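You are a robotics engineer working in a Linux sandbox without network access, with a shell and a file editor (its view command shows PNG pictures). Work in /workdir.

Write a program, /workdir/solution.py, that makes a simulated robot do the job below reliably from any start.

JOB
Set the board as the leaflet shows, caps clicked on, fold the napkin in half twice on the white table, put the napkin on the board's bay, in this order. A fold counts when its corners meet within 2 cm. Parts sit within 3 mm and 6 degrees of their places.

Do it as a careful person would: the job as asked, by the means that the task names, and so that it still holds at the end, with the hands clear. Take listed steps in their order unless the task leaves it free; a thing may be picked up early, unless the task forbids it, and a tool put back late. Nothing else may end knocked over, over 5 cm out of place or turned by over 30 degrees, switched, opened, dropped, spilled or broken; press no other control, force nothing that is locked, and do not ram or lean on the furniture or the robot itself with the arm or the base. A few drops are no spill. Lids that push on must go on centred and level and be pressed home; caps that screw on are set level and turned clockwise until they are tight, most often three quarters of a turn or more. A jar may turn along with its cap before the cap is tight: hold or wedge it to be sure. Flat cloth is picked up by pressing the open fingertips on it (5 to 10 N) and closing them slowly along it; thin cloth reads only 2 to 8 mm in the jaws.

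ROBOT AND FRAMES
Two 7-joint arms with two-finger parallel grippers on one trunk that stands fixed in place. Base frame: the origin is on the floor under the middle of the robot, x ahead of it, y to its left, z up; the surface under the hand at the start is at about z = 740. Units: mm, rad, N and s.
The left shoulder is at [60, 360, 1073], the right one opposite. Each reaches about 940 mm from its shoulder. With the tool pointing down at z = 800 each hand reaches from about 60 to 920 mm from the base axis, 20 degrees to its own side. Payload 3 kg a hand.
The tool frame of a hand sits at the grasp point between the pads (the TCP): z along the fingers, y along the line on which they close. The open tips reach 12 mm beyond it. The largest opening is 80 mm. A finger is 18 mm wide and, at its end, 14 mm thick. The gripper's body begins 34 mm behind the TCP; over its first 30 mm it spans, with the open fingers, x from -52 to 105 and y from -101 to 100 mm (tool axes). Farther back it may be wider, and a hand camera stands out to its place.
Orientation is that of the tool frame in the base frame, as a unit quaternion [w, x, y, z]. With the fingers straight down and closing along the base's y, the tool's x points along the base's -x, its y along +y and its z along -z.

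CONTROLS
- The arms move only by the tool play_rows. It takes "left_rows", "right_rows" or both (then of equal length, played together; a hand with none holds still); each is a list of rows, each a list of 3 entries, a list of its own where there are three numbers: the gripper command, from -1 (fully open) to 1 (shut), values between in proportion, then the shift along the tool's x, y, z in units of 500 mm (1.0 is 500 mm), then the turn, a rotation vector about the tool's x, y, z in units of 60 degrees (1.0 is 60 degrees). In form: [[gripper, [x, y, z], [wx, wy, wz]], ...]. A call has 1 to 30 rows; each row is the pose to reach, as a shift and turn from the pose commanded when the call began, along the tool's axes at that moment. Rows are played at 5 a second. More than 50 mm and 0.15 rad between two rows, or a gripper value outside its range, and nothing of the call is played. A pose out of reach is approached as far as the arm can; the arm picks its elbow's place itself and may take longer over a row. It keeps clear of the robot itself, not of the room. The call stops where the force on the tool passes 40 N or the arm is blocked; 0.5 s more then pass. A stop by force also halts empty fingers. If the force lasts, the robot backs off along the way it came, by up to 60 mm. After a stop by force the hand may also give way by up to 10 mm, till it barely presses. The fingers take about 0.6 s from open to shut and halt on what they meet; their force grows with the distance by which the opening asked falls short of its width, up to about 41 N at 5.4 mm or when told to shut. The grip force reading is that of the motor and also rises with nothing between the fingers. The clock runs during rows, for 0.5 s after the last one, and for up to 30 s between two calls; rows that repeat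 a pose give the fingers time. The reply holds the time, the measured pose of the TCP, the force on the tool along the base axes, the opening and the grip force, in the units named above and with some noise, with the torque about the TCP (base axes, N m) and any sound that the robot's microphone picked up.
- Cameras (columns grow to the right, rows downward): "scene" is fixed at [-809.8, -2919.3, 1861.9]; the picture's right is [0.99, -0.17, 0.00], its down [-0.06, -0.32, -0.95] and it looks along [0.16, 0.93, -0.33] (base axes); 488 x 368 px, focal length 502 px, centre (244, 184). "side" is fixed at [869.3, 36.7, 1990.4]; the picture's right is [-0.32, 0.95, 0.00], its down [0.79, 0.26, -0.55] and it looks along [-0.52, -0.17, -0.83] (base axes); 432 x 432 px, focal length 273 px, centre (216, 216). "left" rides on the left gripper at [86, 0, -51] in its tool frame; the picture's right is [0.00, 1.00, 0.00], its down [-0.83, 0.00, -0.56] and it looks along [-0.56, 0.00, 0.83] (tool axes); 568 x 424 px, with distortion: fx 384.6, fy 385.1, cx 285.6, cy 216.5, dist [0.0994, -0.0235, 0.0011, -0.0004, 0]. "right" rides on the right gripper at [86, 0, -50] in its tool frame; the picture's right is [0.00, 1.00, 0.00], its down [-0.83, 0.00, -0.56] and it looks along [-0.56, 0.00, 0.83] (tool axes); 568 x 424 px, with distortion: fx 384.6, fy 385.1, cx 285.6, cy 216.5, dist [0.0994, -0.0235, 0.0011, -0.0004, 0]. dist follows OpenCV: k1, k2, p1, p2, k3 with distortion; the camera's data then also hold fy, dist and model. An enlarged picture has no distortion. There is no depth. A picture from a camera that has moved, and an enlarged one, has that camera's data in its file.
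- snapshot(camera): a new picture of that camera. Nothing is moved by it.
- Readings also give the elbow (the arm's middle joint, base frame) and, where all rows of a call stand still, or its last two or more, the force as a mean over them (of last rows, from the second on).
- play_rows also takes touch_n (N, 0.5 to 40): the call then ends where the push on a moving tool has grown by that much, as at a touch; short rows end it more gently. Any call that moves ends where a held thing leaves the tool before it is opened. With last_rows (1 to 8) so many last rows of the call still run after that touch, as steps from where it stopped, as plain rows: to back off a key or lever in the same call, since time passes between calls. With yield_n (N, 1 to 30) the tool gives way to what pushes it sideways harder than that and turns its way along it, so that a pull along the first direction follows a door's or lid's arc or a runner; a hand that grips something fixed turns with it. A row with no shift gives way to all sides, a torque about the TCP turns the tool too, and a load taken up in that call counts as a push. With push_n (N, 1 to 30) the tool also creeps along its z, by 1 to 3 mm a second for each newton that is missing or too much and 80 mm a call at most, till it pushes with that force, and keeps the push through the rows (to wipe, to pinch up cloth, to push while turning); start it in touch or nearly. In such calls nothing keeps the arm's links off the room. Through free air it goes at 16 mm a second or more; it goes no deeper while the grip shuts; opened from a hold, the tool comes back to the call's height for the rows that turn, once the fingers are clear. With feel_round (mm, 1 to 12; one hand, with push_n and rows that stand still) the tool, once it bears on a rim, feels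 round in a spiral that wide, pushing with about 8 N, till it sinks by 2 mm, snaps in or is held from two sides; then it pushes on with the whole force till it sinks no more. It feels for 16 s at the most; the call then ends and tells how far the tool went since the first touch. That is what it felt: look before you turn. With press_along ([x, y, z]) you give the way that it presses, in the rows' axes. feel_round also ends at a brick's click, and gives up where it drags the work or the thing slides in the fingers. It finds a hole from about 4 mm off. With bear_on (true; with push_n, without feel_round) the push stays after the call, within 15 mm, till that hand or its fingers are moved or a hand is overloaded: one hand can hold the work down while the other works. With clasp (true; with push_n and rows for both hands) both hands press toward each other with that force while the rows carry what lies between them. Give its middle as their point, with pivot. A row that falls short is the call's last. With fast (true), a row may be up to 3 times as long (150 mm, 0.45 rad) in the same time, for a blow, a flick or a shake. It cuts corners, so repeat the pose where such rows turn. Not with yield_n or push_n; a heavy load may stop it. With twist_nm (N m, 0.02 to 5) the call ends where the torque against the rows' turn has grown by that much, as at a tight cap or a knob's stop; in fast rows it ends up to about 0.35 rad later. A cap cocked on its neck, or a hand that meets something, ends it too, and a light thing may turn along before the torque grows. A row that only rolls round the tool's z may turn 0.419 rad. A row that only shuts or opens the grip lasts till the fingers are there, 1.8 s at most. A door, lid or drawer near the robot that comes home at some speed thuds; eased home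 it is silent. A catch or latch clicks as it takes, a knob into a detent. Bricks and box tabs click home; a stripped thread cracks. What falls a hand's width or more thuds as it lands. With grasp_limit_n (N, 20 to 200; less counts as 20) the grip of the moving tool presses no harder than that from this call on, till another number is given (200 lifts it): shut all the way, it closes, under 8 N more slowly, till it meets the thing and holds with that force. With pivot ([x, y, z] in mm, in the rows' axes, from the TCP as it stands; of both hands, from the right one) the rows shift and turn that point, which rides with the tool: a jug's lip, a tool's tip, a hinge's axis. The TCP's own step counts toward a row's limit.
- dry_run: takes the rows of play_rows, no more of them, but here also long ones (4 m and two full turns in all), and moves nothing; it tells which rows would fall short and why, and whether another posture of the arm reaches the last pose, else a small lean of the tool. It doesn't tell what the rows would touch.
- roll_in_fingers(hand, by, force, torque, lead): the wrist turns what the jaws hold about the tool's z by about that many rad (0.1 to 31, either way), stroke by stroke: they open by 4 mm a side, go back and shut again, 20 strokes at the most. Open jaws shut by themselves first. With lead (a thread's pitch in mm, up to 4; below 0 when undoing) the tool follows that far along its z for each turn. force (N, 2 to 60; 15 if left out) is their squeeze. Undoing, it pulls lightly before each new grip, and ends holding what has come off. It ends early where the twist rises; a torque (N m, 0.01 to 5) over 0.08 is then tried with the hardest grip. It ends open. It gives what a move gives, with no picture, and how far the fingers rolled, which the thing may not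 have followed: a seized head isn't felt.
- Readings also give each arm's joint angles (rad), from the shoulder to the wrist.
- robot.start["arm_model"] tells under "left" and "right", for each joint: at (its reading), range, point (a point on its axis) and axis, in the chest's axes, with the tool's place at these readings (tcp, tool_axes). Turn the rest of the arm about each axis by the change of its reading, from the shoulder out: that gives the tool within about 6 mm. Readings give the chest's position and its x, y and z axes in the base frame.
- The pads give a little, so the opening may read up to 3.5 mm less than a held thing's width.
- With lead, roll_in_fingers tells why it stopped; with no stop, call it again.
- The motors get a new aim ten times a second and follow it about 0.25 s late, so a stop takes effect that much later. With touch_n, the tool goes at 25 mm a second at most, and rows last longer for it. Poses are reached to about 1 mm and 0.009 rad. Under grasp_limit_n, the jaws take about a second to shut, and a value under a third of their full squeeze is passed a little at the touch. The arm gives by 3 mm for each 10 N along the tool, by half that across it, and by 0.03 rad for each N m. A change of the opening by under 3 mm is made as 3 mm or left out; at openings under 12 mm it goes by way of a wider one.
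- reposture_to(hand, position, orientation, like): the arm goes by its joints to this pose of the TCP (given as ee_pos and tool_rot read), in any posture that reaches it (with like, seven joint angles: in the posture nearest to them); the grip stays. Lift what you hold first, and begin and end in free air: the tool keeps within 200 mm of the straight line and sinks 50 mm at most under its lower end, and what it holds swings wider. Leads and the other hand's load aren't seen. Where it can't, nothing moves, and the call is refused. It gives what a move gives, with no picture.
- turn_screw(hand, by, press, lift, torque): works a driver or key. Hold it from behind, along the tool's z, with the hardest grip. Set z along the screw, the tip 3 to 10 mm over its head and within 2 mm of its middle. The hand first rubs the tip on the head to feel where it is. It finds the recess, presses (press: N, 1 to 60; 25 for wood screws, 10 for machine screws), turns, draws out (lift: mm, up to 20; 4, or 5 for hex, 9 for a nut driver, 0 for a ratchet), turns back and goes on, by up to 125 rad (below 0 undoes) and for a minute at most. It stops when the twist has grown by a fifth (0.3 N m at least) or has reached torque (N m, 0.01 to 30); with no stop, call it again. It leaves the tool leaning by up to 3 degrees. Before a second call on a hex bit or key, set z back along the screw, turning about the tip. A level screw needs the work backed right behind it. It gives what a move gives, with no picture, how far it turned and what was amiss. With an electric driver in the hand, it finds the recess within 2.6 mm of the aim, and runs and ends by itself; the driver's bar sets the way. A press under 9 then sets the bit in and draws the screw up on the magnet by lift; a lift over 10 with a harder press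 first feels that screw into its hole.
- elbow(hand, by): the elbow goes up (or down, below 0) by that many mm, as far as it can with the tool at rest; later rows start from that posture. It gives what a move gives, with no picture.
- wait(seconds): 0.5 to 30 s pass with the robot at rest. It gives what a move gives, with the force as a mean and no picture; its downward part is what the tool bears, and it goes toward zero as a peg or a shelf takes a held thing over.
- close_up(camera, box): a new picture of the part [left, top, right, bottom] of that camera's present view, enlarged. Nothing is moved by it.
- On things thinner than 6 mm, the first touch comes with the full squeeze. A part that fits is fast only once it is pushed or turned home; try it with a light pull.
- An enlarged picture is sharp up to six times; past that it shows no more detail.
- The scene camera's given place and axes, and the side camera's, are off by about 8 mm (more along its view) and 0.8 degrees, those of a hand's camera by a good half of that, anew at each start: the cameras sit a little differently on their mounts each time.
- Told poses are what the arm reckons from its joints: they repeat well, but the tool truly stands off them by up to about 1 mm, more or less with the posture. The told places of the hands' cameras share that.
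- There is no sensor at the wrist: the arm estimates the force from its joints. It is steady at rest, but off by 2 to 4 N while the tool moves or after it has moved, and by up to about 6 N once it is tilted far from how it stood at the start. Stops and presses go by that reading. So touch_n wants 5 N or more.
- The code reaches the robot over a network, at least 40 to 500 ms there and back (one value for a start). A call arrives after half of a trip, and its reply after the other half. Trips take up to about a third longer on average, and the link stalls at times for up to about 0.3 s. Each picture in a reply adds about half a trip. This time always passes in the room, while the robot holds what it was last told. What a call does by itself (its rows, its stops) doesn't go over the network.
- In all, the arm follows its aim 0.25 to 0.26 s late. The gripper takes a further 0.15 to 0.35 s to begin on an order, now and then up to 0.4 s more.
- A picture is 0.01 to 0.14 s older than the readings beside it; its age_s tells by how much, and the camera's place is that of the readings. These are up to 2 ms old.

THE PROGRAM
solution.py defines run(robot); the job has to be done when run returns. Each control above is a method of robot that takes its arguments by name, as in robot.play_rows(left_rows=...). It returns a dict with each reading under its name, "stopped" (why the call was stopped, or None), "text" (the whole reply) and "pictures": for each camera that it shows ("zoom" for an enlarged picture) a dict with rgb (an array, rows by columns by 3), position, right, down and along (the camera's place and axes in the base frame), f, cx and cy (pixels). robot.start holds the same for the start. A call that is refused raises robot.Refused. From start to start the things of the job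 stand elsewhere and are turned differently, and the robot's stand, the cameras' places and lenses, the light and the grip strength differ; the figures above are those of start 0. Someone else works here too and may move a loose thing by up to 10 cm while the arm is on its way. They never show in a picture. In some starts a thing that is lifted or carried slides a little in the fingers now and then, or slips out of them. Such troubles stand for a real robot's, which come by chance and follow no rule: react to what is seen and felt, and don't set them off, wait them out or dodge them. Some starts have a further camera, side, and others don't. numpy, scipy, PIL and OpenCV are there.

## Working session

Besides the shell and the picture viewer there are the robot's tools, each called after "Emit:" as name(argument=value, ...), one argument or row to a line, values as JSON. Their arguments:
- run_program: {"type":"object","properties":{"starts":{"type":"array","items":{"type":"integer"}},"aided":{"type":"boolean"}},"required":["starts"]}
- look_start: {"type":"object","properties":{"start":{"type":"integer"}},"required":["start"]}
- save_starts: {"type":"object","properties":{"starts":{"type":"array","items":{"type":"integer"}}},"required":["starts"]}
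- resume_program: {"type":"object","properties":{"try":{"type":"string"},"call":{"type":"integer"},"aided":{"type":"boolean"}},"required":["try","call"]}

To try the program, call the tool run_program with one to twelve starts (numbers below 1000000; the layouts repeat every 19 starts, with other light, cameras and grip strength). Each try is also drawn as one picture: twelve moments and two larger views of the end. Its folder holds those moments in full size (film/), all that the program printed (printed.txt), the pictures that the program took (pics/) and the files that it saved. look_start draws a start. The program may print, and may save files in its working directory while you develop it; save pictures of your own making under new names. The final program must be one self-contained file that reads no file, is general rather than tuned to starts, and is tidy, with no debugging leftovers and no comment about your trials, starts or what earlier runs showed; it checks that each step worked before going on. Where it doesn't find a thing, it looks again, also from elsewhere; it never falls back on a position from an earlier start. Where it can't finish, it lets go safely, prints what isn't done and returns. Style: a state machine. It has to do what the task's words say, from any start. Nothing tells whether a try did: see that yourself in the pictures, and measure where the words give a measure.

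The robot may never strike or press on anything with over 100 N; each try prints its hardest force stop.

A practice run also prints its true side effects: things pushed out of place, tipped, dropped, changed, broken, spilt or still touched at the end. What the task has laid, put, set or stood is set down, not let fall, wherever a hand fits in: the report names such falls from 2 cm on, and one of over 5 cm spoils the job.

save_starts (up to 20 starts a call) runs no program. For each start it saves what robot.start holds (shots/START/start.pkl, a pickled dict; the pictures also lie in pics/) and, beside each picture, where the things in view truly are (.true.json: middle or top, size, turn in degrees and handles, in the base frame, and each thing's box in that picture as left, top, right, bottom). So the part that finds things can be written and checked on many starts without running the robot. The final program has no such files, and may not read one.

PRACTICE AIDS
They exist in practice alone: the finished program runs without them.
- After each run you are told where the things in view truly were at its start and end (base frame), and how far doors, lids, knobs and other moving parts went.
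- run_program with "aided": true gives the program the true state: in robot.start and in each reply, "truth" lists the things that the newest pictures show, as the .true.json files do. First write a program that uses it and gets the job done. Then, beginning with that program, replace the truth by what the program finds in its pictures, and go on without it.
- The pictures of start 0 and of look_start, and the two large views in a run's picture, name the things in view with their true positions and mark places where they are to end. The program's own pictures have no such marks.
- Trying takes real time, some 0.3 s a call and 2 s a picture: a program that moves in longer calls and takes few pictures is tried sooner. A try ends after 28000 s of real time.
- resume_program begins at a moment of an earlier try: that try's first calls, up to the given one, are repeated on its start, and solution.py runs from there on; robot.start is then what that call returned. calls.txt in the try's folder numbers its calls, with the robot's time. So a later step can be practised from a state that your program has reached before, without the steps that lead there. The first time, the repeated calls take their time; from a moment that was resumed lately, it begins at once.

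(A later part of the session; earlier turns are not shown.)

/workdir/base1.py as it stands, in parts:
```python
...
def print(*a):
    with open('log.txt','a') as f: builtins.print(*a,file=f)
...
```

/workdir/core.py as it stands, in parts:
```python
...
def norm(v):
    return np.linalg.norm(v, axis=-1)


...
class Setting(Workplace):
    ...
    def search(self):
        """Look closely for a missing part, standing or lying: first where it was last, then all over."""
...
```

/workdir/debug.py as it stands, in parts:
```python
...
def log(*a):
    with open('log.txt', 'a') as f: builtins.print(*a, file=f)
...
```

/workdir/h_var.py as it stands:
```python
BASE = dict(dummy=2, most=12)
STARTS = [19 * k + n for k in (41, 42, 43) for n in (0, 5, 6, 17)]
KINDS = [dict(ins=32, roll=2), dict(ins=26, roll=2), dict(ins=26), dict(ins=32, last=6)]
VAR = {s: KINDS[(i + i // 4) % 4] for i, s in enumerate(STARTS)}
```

```bash
cd /workdir && cat > c2.py <<'P'
# where the hands pinched relative to the true middle line
import sys,glob,re,numpy as np
np.set_printoptions(suppress=True,precision=1,linewidth=200)
for d in sorted(sum((glob.glob('runs/'+a+'*') for a in sys.argv[1:]),[])):
    L=open(d+'/log.txt').read(); out=[]
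    for S in L.split('STATE ')[1:]:
        if not S.startswith('pinch_middle'): continue
        m=re.search(r'SHOT.*?(\[\[.*\]\])',S); p=re.findall(r"push_n.*?r (\[.*?\]) F.*? w=([\d.]+) gf.*? l (\[.*?\]) F.*? w=([\d.]+)",S)
        if not m or len(p)<2: continue
        C=np.array(eval(m[1]),float)[:,:2]; ml,mr=(C[0]+C[3])/2,(C[1]+C[2])/2; a=(ml-mr)/np.linalg.norm(ml-mr); n=np.array([a[1],-a[0]])
        r,l=np.array(eval(p[0][0]))[:2],np.array(eval(p[0][2]))[:2]
        out.append('r %4.1f,%3.0f→%s  l %4.1f,%3.0f→%s'%((r-mr)@n,(r-mr)@a,p[1][1],(l-ml)@n,(ml-l)@a,p[1][3]))
    if out: print(d[5:8],d[-3:],' | '.join(out))
P
python c2.py 039 040 041 042; grep SHOT runs/042_start804/log.txt | tail -9 | cut -c1-140;  grep SHOT runs/042_start815/log.txt | sed -n '19,27p' | cut -c1-140
```

```text
039 703 r -2.0, 15→3.6  l  1.1, 14→2.3 | r -0.2, 14→4.0  l -0.5, 14→2.5 | r -0.4, 13→4.0  l  0.3, 13→2.5 | r -1.3, 14→4.2  l  2.3, 13→2.3
039 709 r -0.6, 15→2.2  l  1.8, 13→2.0
039 720 r -2.8, 14→2.3  l  0.1, 15→2.3
039 722 r -1.1, 14→4.0  l  1.8, 16→2.5 | r  0.4, 11→2.2  l  2.1, 15→2.5
039 727 r -0.8, 14→2.4  l  3.0, 13→2.4
039 728 r -0.5, 16→2.4  l  1.6, 14→2.4
039 729 r  0.3, 15→2.4  l  2.0, 13→2.1
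039 739 r -0.6, 16→2.0  l  2.7, 13→2.0
039 741 r -1.5, 15→2.9  l -0.6, 14→2.4
039 746 r -0.7, 15→3.2  l  0.7, 13→2.5
039 748 r -1.0, 14→2.1  l  2.1, 13→2.4
040 762 r -1.1, 14→2.1  l  3.9, 15→2.1
040 765 r -0.8, 13→2.0  l  1.2, 16→2.2
040 767 r -0.8, 14→4.3  l  2.8, 14→2.0
040 770 r -0.1, 14→4.3  l  3.4, 14→2.4
040 778 r -1.6, 15→2.3  l  1.3, 13→2.1
041 761 r  1.5, 15→2.1  l  1.4, 13→2.1
041 763 r  0.9, 15→3.8  l  0.2, 14→2.0
041 764 r -1.0, 13→6.0  l  0.8, 15→4.8 | r  0.9, 12→5.2  l  1.4, 14→4.0 | r  0.1, 13→2.0  l  2.2, 14→2.0
041 766 r  0.4, 13→2.0  l  1.4, 15→2.0
041 769 r  0.6, 14→4.0  l  2.7, 15→2.0
041 771 r -0.4, 13→4.0  l  2.2, 15→2.2
041 772 r -1.7, 14→3.4  l  3.7, 14→4.2
041 773 r -0.3, 15→3.7  l  2.6, 14→1.9
041 776 r -0.7, 15→2.1  l  2.1, 13→2.3
042 779 r -1.2, 14→5.4  l  0.8, 15→2.2 | r -1.0, 14→7.0  l  2.6, 13→2.2 | r -1.7, 14→2.2  l  1.8, 14→2.2
042 784 r -1.0, 14→2.1  l  2.1, 14→2.3
042 785 r -0.7, 13→3.8  l  1.5, 13→4.2
042 796 r -1.3, 14→3.9  l  1.8, 14→2.0
042 798 r  0.5, 10→5.8  l  0.4, 18→2.0 | r -3.2,  8→2.0  l  2.6, 16→2.0
042 803 r -0.3, 14→1.9  l  2.6, 14→1.9
042 804 r -2.4, 13→2.0  l  0.8, 14→3.9
042 815 r -0.7, 12→5.4  l  2.2, 15→2.2 | r  1.1, 12→2.2  l  1.8, 16→2.2
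042 817 r -1.1, 14→4.2  l  2.9, 14→2.1
042 822 r -2.1, 13→2.4  l  1.4, 15→1.9
042 823 r -2.3, 13→1.9  l  1.3, 14→4.4
042 834 r -1.4, 14→2.2  l  0.8, 15→2.2
  SHOT 15 left pinch_middle [[396, 239, 741], [377, -20, 742], [639, -42, 741], [658, 217, 741]]
  SHOT 16 left look_at_napkin [[560, 210, 741], [558, -50, 741], [565, -49, 741], [559, 210, 742]]
  SHOT 17 left pinch_end [[560, 210, 741], [558, -50, 741], [565, -49, 741], [559, 210, 742]]
  SHOT 18 left look_at_napkin [[554, 194, 741], [559, -60, 741], [565, -60, 741], [555, 192, 757]]
  SHOT 19 left pinch_end [[554, 194, 741], [559, -60, 741], [565, -60, 741], [555, 192, 757]]
  SHOT 20 left look_at_napkin [[554, 193, 741], [559, -65, 741], [566, -64, 741], [554, 190, 750]]
  SHOT 21 left pinch_end [[554, 193, 741], [559, -65, 741], [566, -64, 741], [554, 190, 750]]
  SHOT 22 left look_at_napkin [[555, 186, 741], [560, -72, 741], [566, -71, 741], [552, 185, 746]]
  SHOT 23 left pinch_end [[555, 186, 741], [560, -72, 741], [566, -71, 741], [552, 185, 746]]
  SHOT 19 left look_at_napkin [[539, 211, 741], [535, -49, 741], [543, -47, 742], [537, 213, 742]]
  SHOT 20 left pinch_end [[539, 211, 741], [535, -49, 741], [543, -47, 742], [537, 213, 742]]
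  SHOT 21 left look_at_napkin [[533, 199, 741], [536, -59, 741], [544, -57, 742], [532, 199, 749]]
  SHOT 22 left pinch_end [[533, 199, 741], [536, -59, 741], [544, -57, 742], [532, 199, 749]]
  SHOT 23 left look_at_napkin [[533, 189, 741], [538, -70, 741], [545, -68, 742], [524, 188, 743]]
  SHOT 24 left pinch_end [[533, 189, 741], [538, -70, 741], [545, -68, 742], [524, 188, 743]]
  SHOT 25 left look_at_napkin [[547, -67, 744], [538, -72, 741], [546, -69, 742], [538, -82, 743]]
  SHOT 26 left turn_napkin [[548, -67, 745], [538, -72, 741], [546, -69, 742], [538, -82, 743]]
  SHOT 27 left look_at_napkin [[431, 184, 745], [445, 180, 741], [436, 184, 742], [450, 187, 743]]
```

```bash
cd /workdir; ls; wc -l src/*; cat build.sh; cat src/80_folding.py
```

```text
align.pkl
all_truth.txt
base0.py
base1.py
bt.py
build.sh
c1.py
c2.py
cal0.py
cl.py
core.py
cp.py
cs.py
cv.py
debug.py
dev.py
ds.py
ed.py
exp.py
exp2.py
exp3.py
exp4.py
exp5.py
exp6.py
exp7.py
exp8.py
exp9.py
exp_cloth.py
h_cloth.py
h_mix.py
h_track.py
h_var.py
lay.py
layouts.pkl
lg.sh
mklay.py
mont.py
mounts.pkl
par.py
pics
ps.py
ps2.py
runs
shots
sn.py
solution.py
src
src_v2
src_v3
src_v4
src_v5
st.sh
start0
t1.py
t10.py
t11.py
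t12.py
t13.py
t14.py
t15.py
t16.py
t17.py
t18.py
t19.py
t2.py
t20.py
t21.py
t22.py
t3.py
t4.py
t5.py
t6.py
t7.py
t8.py
t9.py
t_cal.py
t_col.py
t_det.py
t_fit.py
t_ring.py
v
vl.py
zm.py
   58 src/00_head.py
  185 src/10_arms.py
   91 src/20_view.py
  150 src/30_board.py
  317 src/40_parts.py
  140 src/50_room.py
   64 src/60_cloth.py
  168 src/70_work.py
  523 src/75_setting.py
  184 src/80_folding.py
   51 src/90_job.py
 1931 total
#!/bin/bash
# build.sh final | build.sh [hook files]
cd /workdir; cat src/*.py > core.py
if [ "$1" = final ]; then cp core.py solution.py; else
python - "$@" <<'P'
import sys,re
s=open('core.py').read(); names=''.join('return self.%s\n'%n for n in set(re.findall(r'return self\.(\w+)\n',s)))
open('solution.py','w').write(s+'\nSOURCE = %r\n'%names+open('debug.py').read()+''.join(open(f).read() for f in sys.argv[1:]))
P
fi; python -c "import solution"
# ---------------------------------------------------------------- folding the napkin

class Folding(Workplace):
    """The states that fold the napkin and bring it to the bay. Each move ends with a look at the napkin."""

    def expect(self, middle, angle, size):
        """Say how the napkin should lie now; its x axis points from the first fold to the open edge."""
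        self.napkin = Outline(None, vec(*middle[:2], TABLE), angle, size * vec(1, 1))
        return self.look_at_napkin

    def look_at_napkin(self):
        """Look from above till all of the napkin has been seen, and go on according to how it lies."""
        if self.napkin is None:
            self.expect(on_board(self.board, -45, 300), self.board[2], NAPKIN)
        near, angle, views = self.napkin.middle, self.napkin.angle, []
        for x, y in [(0, 0)] + [(x, y) for y in (0, 150, -150) for x in (-100, 100)]:
            views.append(self.look("left", near + vec(x, y, 0), 400 if views else 190 + 0.75 * self.napkin.size.max()))
            napkin = napkin_outline(views, self.whites["left"], near, ground(self.board, near) + 3, angle)
            if napkin and napkin.whole:
                break
        else:
            raise Failed("the napkin is not to be seen")
        self.napkin = napkin
        self.note = (napkin.middle[:2], napkin.angle, napkin.size, napkin.area / napkin.size.prod())
        x, y = in_board_axes(self.board, napkin.middle) - vec(LANE, 0)
        if napkin.fits(NAPKIN + 7, 12):
            return self.pinch_middle
        if napkin.fits(vec(NAPKIN / 2 + 2, NAPKIN + 4), 14):
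            return self.pinch_end
        if not napkin.fits(NAPKIN / 2 + 3, 20):
            raise Failed("the napkin is not folded true")
        if np.hypot(x, y) < 40:
            self.home.append("napkin")
            return self.check_board
        if abs(napkin.angle - self.board[2] - 135) > 8 or abs(x) > 15 or not -18 < y - self.P["y"] < 40:
            return self.turn_napkin
        return self.pinch_corner

    def bear_on(self, poses, opening, force):
        """Set the open fingertips down on the cloth and press, if it still lies as it was seen."""
        arms = self.arms
        arms.openings.update({hand: opening for hand in poses})
        for above, step in ((40, 45), (7, 17)):
            arms.follow({hand: [shifted(pose, above * UP)] for hand, pose in poses.items()}, step=step)
        if not all(lies_as_seen(self.view(hand), self.whites[hand], self.napkin) for hand in poses):
            raise Failed("the napkin is not where it was seen")
        arms.follow({hand: [pose] for hand, pose in poses.items()}, step=3)
        arms.grip(list(poses), *[opening] * 4, push_n=force, grasp_limit_n=200)

    def sweep(self, way, force, last):
        """Close the left hand along the cloth, while the finger ahead keeps it pinned."""
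        arms = self.arms
        start, first = arms.pose("left"), arms.openings["left"]
        openings = np.repeat(np.linspace(first, 12, 9)[1:], 2)
        for _ in range(5):
            poses = [at_height(shifted(start, way * (first - opening) / 2), arms.pose("left")[2]) for opening in openings]
            stop = arms.play({"left": arms.rows("left", poses, openings)}, push_n=force)
            openings = openings[openings < arms.width("left") + 1]
            if "passed its limit" not in stop or not len(openings):
                break
        arms.grip_pushing("left", force, last, last)

    def side_by_side(self, middle, angle, z, apart=232):
        """Poses of both hands on a line across the napkin, closing along the angle, cameras outward."""
        return {hand: pose_of(vec(*middle[:2], z) + side * apart / 2 * level(angle + 90), angle - side * 90)
                for hand, side in zip(HANDS, (-1, 1))}

    def move_both(self, middle, angle, z, step):
        paths = {hand: [pose] for hand, pose in self.side_by_side(middle, angle, z).items()}
        self.arms.follow(paths, step=step, cloth=True)

    def pinch_middle(self):
        """Pinch up the napkin's middle line with both hands."""
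        arms, napkin = self.arms, self.napkin
        middle = np.mean([napkin.corner(direction) for direction in (45, 135, 225, 315)], 0)
        above = self.side_by_side(middle, napkin.angle, TABLE + 200, 260)
        self.travel("left", above["left"])
        arms.move("right", above["right"])
        self.bear_on(self.side_by_side(middle, napkin.angle, TIPS_DOWN), self.P["w1"], 10)
        arms.grip_pushing(HANDS, 10, 0, 0)
        self.note = ([arms.width(hand) for hand in HANDS],)
        if not all(1 < arms.width(hand) < 4.6 for hand in HANDS):
            arms.grip_pushing(HANDS, 5, 20, 40, 54, 60)
            raise Failed("the fingers did not take one clean pleat")
        self.move_both(middle, napkin.angle, TIPS_DOWN + HANG + 21, 12)
        return self.first_fold

    def first_fold(self):
        """Lay down the napkin that hangs by its middle, drawing the fold towards the robot."""
        angle, end = self.board[2], on_board(self.board, np.clip(430 - self.board[0], -115, -45), 290)
        self.move_both(end + 1.35 * HANG * level(angle), angle, TIPS_DOWN + HANG + 21, 6)
        self.move_both(end, angle, TIPS_DOWN + 5, 10.5)
        self.arms.grip(HANDS, 30, OPEN, OPEN)
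        self.move_both(end, angle, TABLE + 180, 36)
        return self.expect(end + 50 * level(angle), angle, vec(NAPKIN / 2, NAPKIN))

    def pinch_end(self):
        """Take both layers of the folded napkin's left end."""
        left, right = self.napkin.corner(45), self.napkin.corner(-45)
        along = unit(left - right)
        point = left + 63 * np.cross(UP, along) + (5 - 53 / 2) * along
        pose = at_height(pose_of(point, heading(along) - 90, 0, -1.2), TIPS_DOWN)
        self.travel("left", shifted(pose, 60 * UP))
        self.bear_on({"left": pose}, 53, 8)
        self.sweep(-along, 8, 4)
        self.note = (self.arms.width("left"),)
        if not 4.5 < self.arms.width("left") < 7.8:
            self.undo_sweep(-along, 53)
            raise Failed("the fingers did not take both layers cleanly")
        return self.second_fold

    def undo_sweep(self, way, opening):
        start = self.arms.pose("left")
        openings = np.linspace(12, opening + 8, 10)
        poses = [shifted(start, -way * (width - 12) / 2) for width in openings]
        self.arms.play({"left": self.arms.rows("left", poses, openings)}, push_n=5)
        self.arms.openings["left"] = opening + 8

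    def second_fold(self):
        """Carry that end over in an arc, lay it on the other end, and smooth the corners down."""
        arms, napkin = self.arms, self.napkin
        left, right = napkin.corner(45), napkin.corner(-45)
        along, start = unit(left - right), arms.pose("left")
        angle, radius = heading(along) - 90, (start[:3] - (left + right) / 2) @ along
        arc = [pose_of(vec(*start[:2], TIPS_DOWN + 1 + 12 * t) + 0.9 * radius * np.sin(np.pi * t) * UP
                       - (radius + self.P["over"] / 2) * (1 - np.cos(np.pi * t)) * along, angle)
               for t in np.linspace(0, 1, 25)[1:]]
        self.expect(napkin.point(0, -NAPKIN / 4), angle, NAPKIN / 2)
        arms.move("left", *arc, cloth=True)
        arms.grip("left", 20, 40, 40)
        arms.shift("left", 70 * UP, step=20)
        corner = at_height(pose_of(right + 16 * along + 15 * np.cross(UP, along), angle - 90), TIPS_DOWN + 4)
        arms.openings["left"] = 30
        arms.move("left", shifted(corner, 43 * UP))
        arms.move("left", corner, step=8)
        arms.grip("left", *[30] * 4, push_n=5)
        arms.shift("left", 60 * UP, step=8)
        return self.look_at_napkin

    def turn_napkin(self):
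        """Press on the napkin and slide it round till its closed corner, where all layers join, faces the bay."""
        arms, napkin = self.arms, self.napkin
        goal, angle = on_board(self.board, LANE, self.P["y"]), self.board[2] + 135
        swing = angle - napkin.angle
        pose = pose_of(napkin.point(0, 0, TIPS_DOWN + 4), -swing / 2)
        self.travel("left", shifted(pose, 60 * UP))
        self.bear_on({"left": pose}, 60, 8)
        arms.move("left", pose_of(vec(*goal[:2], arms.pose("left")[2]), swing / 2), step=5, push_n=8)
        arms.shift("left", 70 * UP, step=20)
        return self.expect(goal, angle, NAPKIN / 2)

    def pinch_corner(self):
        """Take all four layers at the closed corner."""
        napkin = self.napkin
        back = level(napkin.angle - 45)
        depth = napkin.border @ back[:2]
        tip = vec(*napkin.border[abs(depth - depth.min() - 22) < 3].mean(0), TIPS_DOWN + 3) - 22 * back
        inside, opening = self.P["ins"], self.P["ins"] + 14
        pose = pose_of(tip + (inside - opening / 2) * back, napkin.angle - 135, 0, self.P["roll"])
        self.travel("left", shifted(pose, 60 * UP))
        self.bear_on({"left": pose}, opening, self.P["f"])
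        self.sweep(back, self.P["f"], self.P["last"])
        self.note = (self.arms.width("left"),)
        if not 2.2 < self.arms.width("left") < self.P["most"]:
            self.undo_sweep(back, opening)
            raise Failed("the fingers did not take the corner cleanly")
        return self.drag_into_bay

    def drag_into_bay(self):
        """Lift that corner over the board's rim and draw the rest after it, so that the layers trail alike."""
        arms, start = self.arms, self.arms.pose("left")
        z, back = self.P["z"], level(self.board[2] + 90)
        end = pose_of(on_board(self.board, LANE, -64, z), self.board[2])
        self.probe("pinched")
        arms.move("left", at_height(shifted(start, -8 * back), z), step=8, cloth=True)
        self.probe("lifted")
        arms.move("left", shifted(end, 25 * back), step=10, cloth=True)
        arms.move("left", at_height(end, BAY_FLOOR + 19), step=6, cloth=True)
        self.probe("down")
        arms.grip("left", 18, 26, 26)
        arms.shift("left", 80 * UP, step=20)
        return self.expect(on_board(self.board, *BAY_MIDDLE), self.napkin.angle, NAPKIN / 2)
```

```bash
cd /workdir; cat src/90_job.py; cat src/h_var.py src/h_mix.py src/debug.py; cat src/60_cloth.py
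```

```text
# ---------------------------------------------------------------- the job

class Job(Setting, Folding):
    """The state machine."""
    P = dict(over=1, ins=34, f=14, z=794, most=8, w1=52, y=250, roll=0, last=0)

    def run(self):
        state = self.find_board
        while state:
            try:
                state = state()
            except Exception as trouble:
                print(f"{state.__name__}: {trouble}")
                self.tries["trouble"] += 1
                self.tries[str(trouble)] += 1
                self.stuck = self.stuck or self.tries["trouble"] > 20 or self.tries[str(trouble)] > 5
                self.slipped = isinstance(trouble, Dropped)
                state = self.recover if self.tries["trouble"] < 25 else self.report

    stuck = slipped = False

    def recover(self):
        """After a trouble: get rid of what is held, rise, and take the job up again where it stands."""
        arms = self.arms
        if self.held is not None:
            hand = self.plan.hand
            if not self.slipped and arms.width(hand) > 4:
                return self.put_back
            self.lose(self.part, in_base_axes(self.held, arms.pose(hand)).foot)
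            self.held = None
        for hand in HANDS:
            if arms.pose(hand)[2] < TABLE + 170:
                arms.grip(hand, *[min(OPEN, max(arms.openings[hand], arms.width(hand) + 12))] * 2)
                arms.shift(hand, 60 * UP, step=12)
        if self.stuck:
            return self.finish
        return self.look_at_napkin if self.napkin and "napkin" not in self.home else self.choose

    def finish(self):
        for hand in HANDS:
            self.arms.openings[hand] = OPEN
            self.park(hand)
        return self.report

    def report(self):
        undone = [name for name in [*PARTS, "napkin"] if name not in self.home]
        print(f"Not done: {', '.join(undone)}." if undone else "The board is set and the napkin lies in its bay.")


def run(robot):
    Job(robot).run()
# ---------------------------------------------------------------- the napkin

NAPKIN = 261.0
HANG = 103.5                # how far the napkin hangs below fingers that hold its middle
LANE = -74.0                # the line across the board along which it is drawn into the bay
TIPS_DOWN = TABLE + 13      # height of the grasp point with the fingertips on flat cloth


@dataclass
class Outline:
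    """The napkin's border as seen from above, and the least oblong round it."""
    border: np.ndarray
    middle: np.ndarray
    angle: float
    size: np.ndarray
    area: float = 0.0
    whole: bool = False

    def point(self, x, y, z=TABLE):
        """A point given in the oblong's axes."""
        return vec(*self.middle[:2], z) + turn("z", self.angle) @ vec(x, y, 0)

    def corner(self, direction):
        """The corner that points in a direction, counted from the oblong's x axis."""
        outward = level(self.angle + direction)
        depth = self.border @ outward[:2]
        return vec(*self.border[depth > depth.max() - 1].mean(0), TABLE) + 1.5 * outward

    def fits(self, size, tolerance):
        return bool((abs(self.size - size) < tolerance).all() and self.area > 0.8 * self.size.prod())


def napkin_outline(views, white, near, z, angle):
    """The outline of the red cloth near a point, with the oblong's axes nearest to that angle; or None."""
    xs, ys = near[0] + span(330, 1), near[1] + span(400, 1)
    red, seen = 0.0, 0.0
    for view in views:
        mask, valid = view.flat(colour_mask(view, white, "red"), xs, ys, z)
        red, seen = red + mask * valid, seen + valid
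    mask = cv2.morphologyEx(np.uint8(red > 0.55 * seen), cv2.MORPH_OPEN, np.ones((3, 3)))
    mask = cv2.morphologyEx(mask, cv2.MORPH_CLOSE, np.ones((5, 5)))
    borders = cv2.findContours(mask, cv2.RETR_EXTERNAL, cv2.CHAIN_APPROX_NONE)[0]
    cells = max(borders, key=cv2.contourArea, default=None)
    if cells is None or cv2.contourArea(cells) < 3000:
        return None
    rows, columns = cells[:, 0, 1], cells[:, 0, 0]
    whole = bool(cv2.erode(np.uint8(seen > 0), np.ones((7, 7)), borderValue=0)[rows, columns].all())
    border = np.c_[xs[rows], ys[columns]]
    angle += (cv2.minAreaRect(np.float32(border))[2] - angle + 45) % 90 - 45
    axes = turn("z", angle)[:2, :2]
    low, high = (border @ axes).min(0), (border @ axes).max(0)
    return Outline(border, vec(*axes @ (low + high) / 2, TABLE), angle, high - low + 1, cv2.contourArea(cells), whole)


def lies_as_seen(view, white, outline):
    """Whether a close picture shows the napkin within the outline that was found before."""
    points = outline.middle + grid(span(220, 3), span(220, 3), [3])
    depth = np.array([cv2.pointPolygonTest(np.float32(outline.border[::8]), tuple(p[:2]), True) for p in points])
    pixels = view.project(points)
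    telling = view.shows(pixels) & (abs(depth) > 7) & (abs(depth) < 25)
    red = sample(colour_mask(view, white, "red"), pixels[telling]) > 0.5
    return bool(np.sum(red != (depth[telling] > 0)) <= 0.25 * len(red))

cat: src/h_var.py: No such file or directory
cat: src/h_mix.py: No such file or directory
cat: src/debug.py: No such file or directory
```

```bash
cd /workdir; cat h_var.py h_mix.py debug.py; cat src/00_head.py src/10_arms.py
```

```text
BASE = dict(dummy=2, most=12)
STARTS = [19 * k + n for k in (41, 42, 43) for n in (0, 5, 6, 17)]
KINDS = [dict(ins=32, roll=2), dict(ins=26, roll=2), dict(ins=26), dict(ins=32, last=6)]
VAR = {s: KINDS[(i + i // 4) % 4] for i, s in enumerate(STARTS)}
def HOOK(job):
    var = dict(VAR.get(variant(), {})); log('PARAM', var); mode = var.pop('mode', 'cloth')
    job.P = {**Job.P, **BASE, **var}
    if mode == 'full': return
    if mode == 'cloth':
        def survey():
            job.home = list(PARTS); job.surveyed = True
            B = job.board
            job.fixed = [leaflet_obstacle(vec(B[0] + 240, B[1] + 25, 0), 12), Obstacle(on_board(B, 0, -600), TABLE + 112, (600, 480), B[2]), Obstacle(on_board(B, 300, 300), TABLE + 112, (150, 400), B[2])]
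            return job.look_at_napkin
        job.survey = survey
        job.check_board = lambda: None
        real = job.drag_into_bay
        if job.P.get('dummy'): job.P['y'] = 310
        def drag_into_bay():
            if job.tries['dummy'] >= job.P.get('dummy', 0): return real()
            log('STATE dummy'); job.tries['dummy'] += 1
            if job.tries['dummy'] >= job.P['dummy']: job.P['y'] = 250
            arms = job.arms; start = arms.pose('left'); back = level(job.board[2] + 90); start[5] = 0
            job.probe('pinched')
            arms.move('left', at_height(shifted(start, -8 * back), job.P['z']), step=8, cloth=True)
            end = shifted(start, -75 * back)
            arms.move('left', at_height(shifted(end, 25 * back), job.P['z']), step=10, cloth=True)
            arms.move('left', at_height(end, TABLE + 19), step=6, cloth=True)
            arms.grip('left', 18, 26, 26); arms.shift('left', 80 * UP, step=20)
            return job.expect(job.napkin.middle - 60 * back, job.napkin.angle, NAPKIN / 2)
        job.drag_into_bay = drag_into_bay
        recover = job.recover
        job.recover = lambda: recover() if job.tries['trouble'] < 4 else None
        return
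    survey0 = job.survey
    def survey():
        n = survey0(); job.home = [p for p in PARTS if p not in mode.split()]
        return n
    job.survey = survey
    job.check_board = lambda: None
    recover = job.recover
    job.recover = lambda: recover() if job.tries['trouble'] < 4 else None


# ---- development only
import builtins, pickle, time, traceback, os, re
np.set_printoptions(suppress=True, precision=1, linewidth=220)
def log(*a):
    with open('log.txt', 'a') as f: builtins.print(*a, file=f)
def variant():
    m = re.search(r'start(\d+)', os.getcwd()); return int(m.group(1)) if m else -1
class Spy:
    def __init__(s, r): s.r = r; s.start = r.start; s.Refused = r.Refused; s.n = 0; s.t0 = time.time(); s.job = None; s.truth = {}; s.state = ''
    def __getattr__(s, name):
        def call(**k):
            o = getattr(s.r, name)(**k)
            T = {t['name']: t for t in o.get('truth', [])}; s.truth.update(T)
            if name in ('snapshot', 'close_up'):
                s.n += 1; j = s.job
                o['state'] = {a: b for a, b in j.arms.reading.items() if a not in ('pictures', 'truth', 'text')}; o['cam'] = k['camera']
                o['job'] = dict(state=s.state, mounts=j.mounts, whites=j.whites, board=j.board, places={k: (v.foot, v.axis) for k, v in j.places.items()}, held=j.held and (j.held.foot, j.held.axis), part=j.part and j.part.name, poses={h: j.arms.pose(h) for h in HANDS})
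                pickle.dump(o, open('snap%03d.pkl' % s.n, 'wb')); t = T.get(FULL.get(j.part and j.part.name))
                log('  SHOT', s.n, k['camera'], s.state, *([t['centre'], 'tilt', t.get('tilt')] if t else []), *([np.int32(T['napkin']['own_corners']).tolist()] if 'napkin' in T and len(j.home) >= 7 else []))
            elif name == 'dry_run':
                if 'every row' not in o['text']: log('  dry', o['text'][:200])
            else:
                hs = [h for h in HANDS if h + '_rows' in k or k.get('hand') == h]
                log('  t=%.1f' % o['time'], [len(k.get(h + '_rows', [])) for h in hs][:1], {a: b for a, b in k.items() if 'rows' not in a} or '', *[f"{h[0]} {o[h+'_ee_pos']} F={o[h+'_contact_force']} T={o[h+'_torque']} w={o[h+'_grip_width']} gf={o[h+'_gripper_force']}" for h in hs], *(['STOP ' + o['stopped']] if o['stopped'] else []))
                for l in o['text'].split('\n'):
                    if not l.startswith(('time', 'left_', 'right_', 'chest', 'right joints', 'left joints', 'stopped', 'stops so')): log('     >', l)
            return o
        return call
FULL = {'cup': 'copper cup', 'carafe': 'small carafe', 'stopper': 'carafe stopper', 'glass': 'small martini glass', 'dish': 'olive dish', 'atomiser': 'vermouth atomiser', 'cap': 'atomiser cap'}
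STATES = re.findall(r'return self\.(\w+)\n', SOURCE) + ['find_board', 'recover', 'finish', 'check_board', 'look_at_napkin', 'choose']
def wrap(name):
    f = getattr(Job, name)
    def g(self):
        spy = self.arms.robot; spy.state = name; self.note = ''
        log('STATE', name, self.part.name if self.part else '', 't=%.0f real=%.0f' % (self.arms.reading['time'], time.time() - spy.t0))
        try: n = f(self)
        except Exception as e: log('FAIL', name, repr(e), self.note); raise
        if name == 'calibrate': log('NOTE', self.board, {h: m.round() for h, m in self.mounts.items()})
        if name == 'survey': log('NOTE', {k: np.int32(v.foot[:2].round()).tolist() for k, v in self.places.items()}, [(o.middle[:2].round().tolist(), np.round(o.half).tolist(), round(o.angle)) for o in self.fixed[:1] + self.fixed[3:]])
        if name == 'choose' and n.__name__ == 'approach': log('NOTE', self.part.name, self.plan.hand, self.plan.pick[:5], self.plan.put[:5], self.plan.final, '%.0f' % self.plan.cost)
        if not isinstance(self.note, str) or self.note: log('NOTE', name, self.part and self.part.name, *[np.round(v, 2).tolist() if not isinstance(v, str) else v for v in (self.note if isinstance(self.note, tuple) else [self.note])])
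        return n
    g.__name__ = name; setattr(Job, name, g)
for _n in set(STATES):
    if callable(getattr(Job, _n, None)): wrap(_n)
def run(robot):
    spy = Spy(robot); spy.job = Job(spy)
    try: HOOK(spy.job); spy.job.run()
    except Exception: log(traceback.format_exc()); builtins.print(traceback.format_exc()[-500:])
def probe(self, tag): log('PROBE', tag); self.arms.picture('left')
Job.probe = probe
def HOOK(job): pass
"""Set a martini board as its leaflet shows, fold a napkin twice and lay it in the board's bay.

Lengths are in mm and angles in degrees, in the robot's base frame unless said otherwise.
"""
from collections import Counter
from dataclasses import dataclass

import cv2
import numpy as np
from scipy.optimize import least_squares
from scipy.spatial.transform import Rotation

TABLE = 740.0
UP = np.array([0.0, 0.0, 1.0])


def vec(*values):
    return np.array(values, float)


def norm(v):
    return np.linalg.norm(v, axis=-1)


def unit(v):
    return v / np.maximum(norm(v), 1e-9)[..., None]


def turn(axis, degrees):
    return Rotation.from_euler(axis, degrees, degrees=True).as_matrix()


def heading(v):
    return float(np.degrees(np.arctan2(v[1], v[0])))


def level(degrees):
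    """The level unit vector with that heading."""
    return turn("z", degrees)[:, 0]


def circle(axis, radius):
    """Points on a circle round an axis through the origin."""
    return radius * np.array([level(angle)[:2] for angle in range(0, 360, 20)]) @ np.linalg.svd(axis[None])[2][1:]


def grid(*axes):
    return np.stack(np.meshgrid(*axes, indexing="ij"), -1).reshape(-1, len(axes))


def span(reach, step):
    return np.arange(-reach, reach + step / 2, step)


class Failed(Exception):
    """A step did not work."""


# ---------------------------------------------------------------- the arms
#
# A pose is (x, y, z, yaw, tilt, roll) of the grasp point. With all angles zero the fingers point
# down and close along y, the camera towards the robot; a positive tilt lowers the camera.

HANDS = ("right", "left")
SHOULDERS = {"right": vec(60, -360, 1073), "left": vec(60, 360, 1073)}
YAW_RANGE = {"right": (-105, 190), "left": (-190, 105)}     # from the arm's own heading
PARKED = {"right": vec(420, -580, 1040, 0, 0, 0), "left": vec(420, 580, 1040, 0, 0, 0)}
DOWN = np.diag([-1.0, 1.0, -1.0])
CAMERA = vec(86, 0, -50)
CAMERA_SLANT = 34.0
OPEN = 80.0
STRETCH = (215.0, 712.0)


class Dropped(Failed):
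    """What the hand held has left it."""


def pose_of(point, yaw=0.0, tilt=0.0, roll=0.0):
    return vec(*point, yaw, tilt, roll)


def axes_of(pose):
    return Rotation.from_euler("ZYX", [pose[3], -pose[4], pose[5]], degrees=True).as_matrix() @ DOWN


def shifted(pose, shift):
    return pose + vec(*shift, 0, 0, 0)


def at_height(pose, z):
    return vec(*pose[:2], z, *pose[3:])


def other(hand):
    return HANDS[1 - HANDS.index(hand)]


def arm_heading(hand, point):
    return heading(point[:2] - SHOULDERS[hand][:2])


def stretch(hand, pose):
    """The distance from the shoulder to the wrist."""
    fingers = axes_of(pose)[:, 2]
    flange = pose[:3] - 207 * fingers - SHOULDERS[hand]
    along = flange @ fingers
    return float(np.hypot(along, norm(flange - along * fingers) - 88))


def strain(hand, pose, margin):
    """By how much the arm is stretched or folded too far, with a margin."""
    length = stretch(hand, pose)
    return max(0.0, length + margin - STRETCH[1], STRETCH[0] + margin - length)


def nearer_hand(point):
    return "left" if point[1] > 0 else "right"


def free_yaws(hand, point):
    return arm_heading(hand, point) + np.arange(*YAW_RANGE[hand], 5)


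def in_steps(starts, paths, step, swing=7.5):
    """Cut paths of equally many poses into equally many rows; also tells each row's goal."""
    fine, goals, last = {hand: [] for hand in paths}, [], dict(starts)
    for i in range(len(next(iter(paths.values())))):
        changes = {hand: path[i] - last[hand] for hand, path in paths.items()}
        count = int(np.ceil(max(max(norm(c[:3]) / step, norm(c[3:]) / swing, 0.1) for c in changes.values())))
        for hand, change in changes.items():
            fine[hand] += [last[hand] + change * (k + 1) / count for k in range(count)]
            last[hand] = paths[hand][i]
        goals += [i] * count
    return fine, goals


class Arms:
    """The robot's controls in terms of poses."""

    def __init__(self, robot):
        self.robot = robot
        self.reading = robot.start
        self.yaws = {hand: 0.0 for hand in HANDS}
        self.openings = {hand: OPEN for hand in HANDS}
        self.clicks = 0

    def pose(self, hand):
        w, x, y, z = self.reading[f"{hand}_tool_rot"]
        axes = Rotation.from_quat([x, y, z, w]).as_matrix()
        yaw, pitch, roll = Rotation.from_matrix(axes @ DOWN).as_euler("ZYX", degrees=True)
        self.yaws[hand] += (yaw - self.yaws[hand] + 180) % 360 - 180
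        return pose_of(self.reading[f"{hand}_ee_pos"], self.yaws[hand], -pitch, roll)

    def width(self, hand):
        return self.reading[f"{hand}_grip_width"]

    def twist(self, hand):
        """How far the upper arm or the forearm is turned; they drift, and in the end run out of range."""
        joints = self.reading[f"{hand}_joint angles"]
        return max(abs(joints[2]), abs(joints[4]))

    def untwist(self, hand, pose):
        """Go to a pose by the joints, into the arm's plain posture."""
        x, y, z, w = Rotation.from_matrix(axes_of(pose)).as_quat().tolist()
        self.reading = self.robot.reposture_to(hand=hand, position=pose[:3].tolist(), orientation=[w, x, y, z],
                                               like=[0, -0.3, 0, 2.5, 0, 1, 0])
        self.yaws[hand] = pose[3]

    def rows(self, hand, poses, openings=None):
        now = self.pose(hand)
        axes = axes_of(now)
        openings = [self.openings[hand]] * len(poses) if openings is None else openings
        return [[float(1 - 2 * opening / OPEN), (axes.T @ (pose[:3] - now[:3]) / 500).tolist(),
                 (Rotation.from_matrix(axes.T @ axes_of(pose)).as_rotvec() / np.radians(60)).tolist()]
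                for pose, opening in zip(poses, openings)]

    def play(self, rows, **options):
        """Play rows for some hands; returns why they stopped, or an empty text."""
        self.reading = self.robot.play_rows(**{f"{hand}_rows": r for hand, r in rows.items()}, **options)
        self.clicks += any(sound in str(self.reading.get("heard")) for sound in ("snap", "click"))
        return self.reading["stopped"] or ""

    def follow(self, paths, step=45.0, cloth=False, **options):
        """Move the hands through their lists of poses together; returns whether a touch ended it."""
        for _ in range(40):
            fine, goals = in_steps({hand: self.pose(hand) for hand in paths}, paths, step)
            count = min(len(goals), 24)
            stop = self.play({hand: self.rows(hand, poses[:count]) for hand, poses in fine.items()}, **options)
            if "left the tool" in stop:
                if not cloth:
                    raise Dropped("it slipped out of the fingers")
                hand = next(iter(paths))
                count = int(np.argmin(norm(np.array(fine[hand][:count])[:, :3] - self.pose(hand)[:3]))) + 1
            elif "passed its limit" in stop or "blocked" in stop:
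                raise Failed(f"the arm met something ({stop})")
            elif stop:
                return True
            elif "out of reach" in self.reading["text"]:
                for hand, poses in fine.items():
                    miss = self.pose(hand) - poses[count - 1]
                    if norm(miss[:3]) > 8 or norm(miss[3:]) > 5:
                        raise Failed(f"the {hand} hand cannot reach its goal")
            if count == len(goals):
                return False
            paths = {hand: path[goals[count]:] for hand, path in paths.items()}
        raise Failed("the move does not come to its end")

    def move(self, hand, *poses, **options):
        return self.follow({hand: poses}, **options)

    def grip(self, hands, *openings, **options):
        """Open or shut the fingers through the given openings, with the hands at rest."""
        hands = [hands] if isinstance(hands, str) else hands
        rows = [[float(1 - 2 * opening / OPEN), [0, 0, 0], [0, 0, 0]] for opening in openings]
        self.openings.update({hand: openings[-1] for hand in hands})
        return self.play({hand: rows for hand in hands}, **options)

    def grip_pushing(self, hands, force, *openings):
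        """The same while pushing down; it is taken up again where a jolt has stopped it."""
        for _ in range(4):
            if "passed its limit" not in self.grip(hands, *openings, push_n=force, grasp_limit_n=200):
                return

    def settle(self, hand):
        self.grip(hand, *[self.openings[hand]] * 2)

    def shift(self, hand, shift, **options):
        return self.move(hand, shifted(self.pose(hand), shift), **options)

    def can_follow(self, hand, poses):
        coarse = in_steps({hand: self.pose(hand)}, {hand: poses}, 400, 80)[0][hand]
        try:
            return "short" not in self.robot.dry_run(**{f"{hand}_rows": self.rows(hand, coarse)})["text"]
        except self.robot.Refused:
            return False

    def picture(self, hand, box=None):
        if box is None:
            return self.robot.snapshot(camera=hand)["pictures"][hand]
        return self.robot.close_up(camera=hand, box=box)["pictures"]["zoom"]
```

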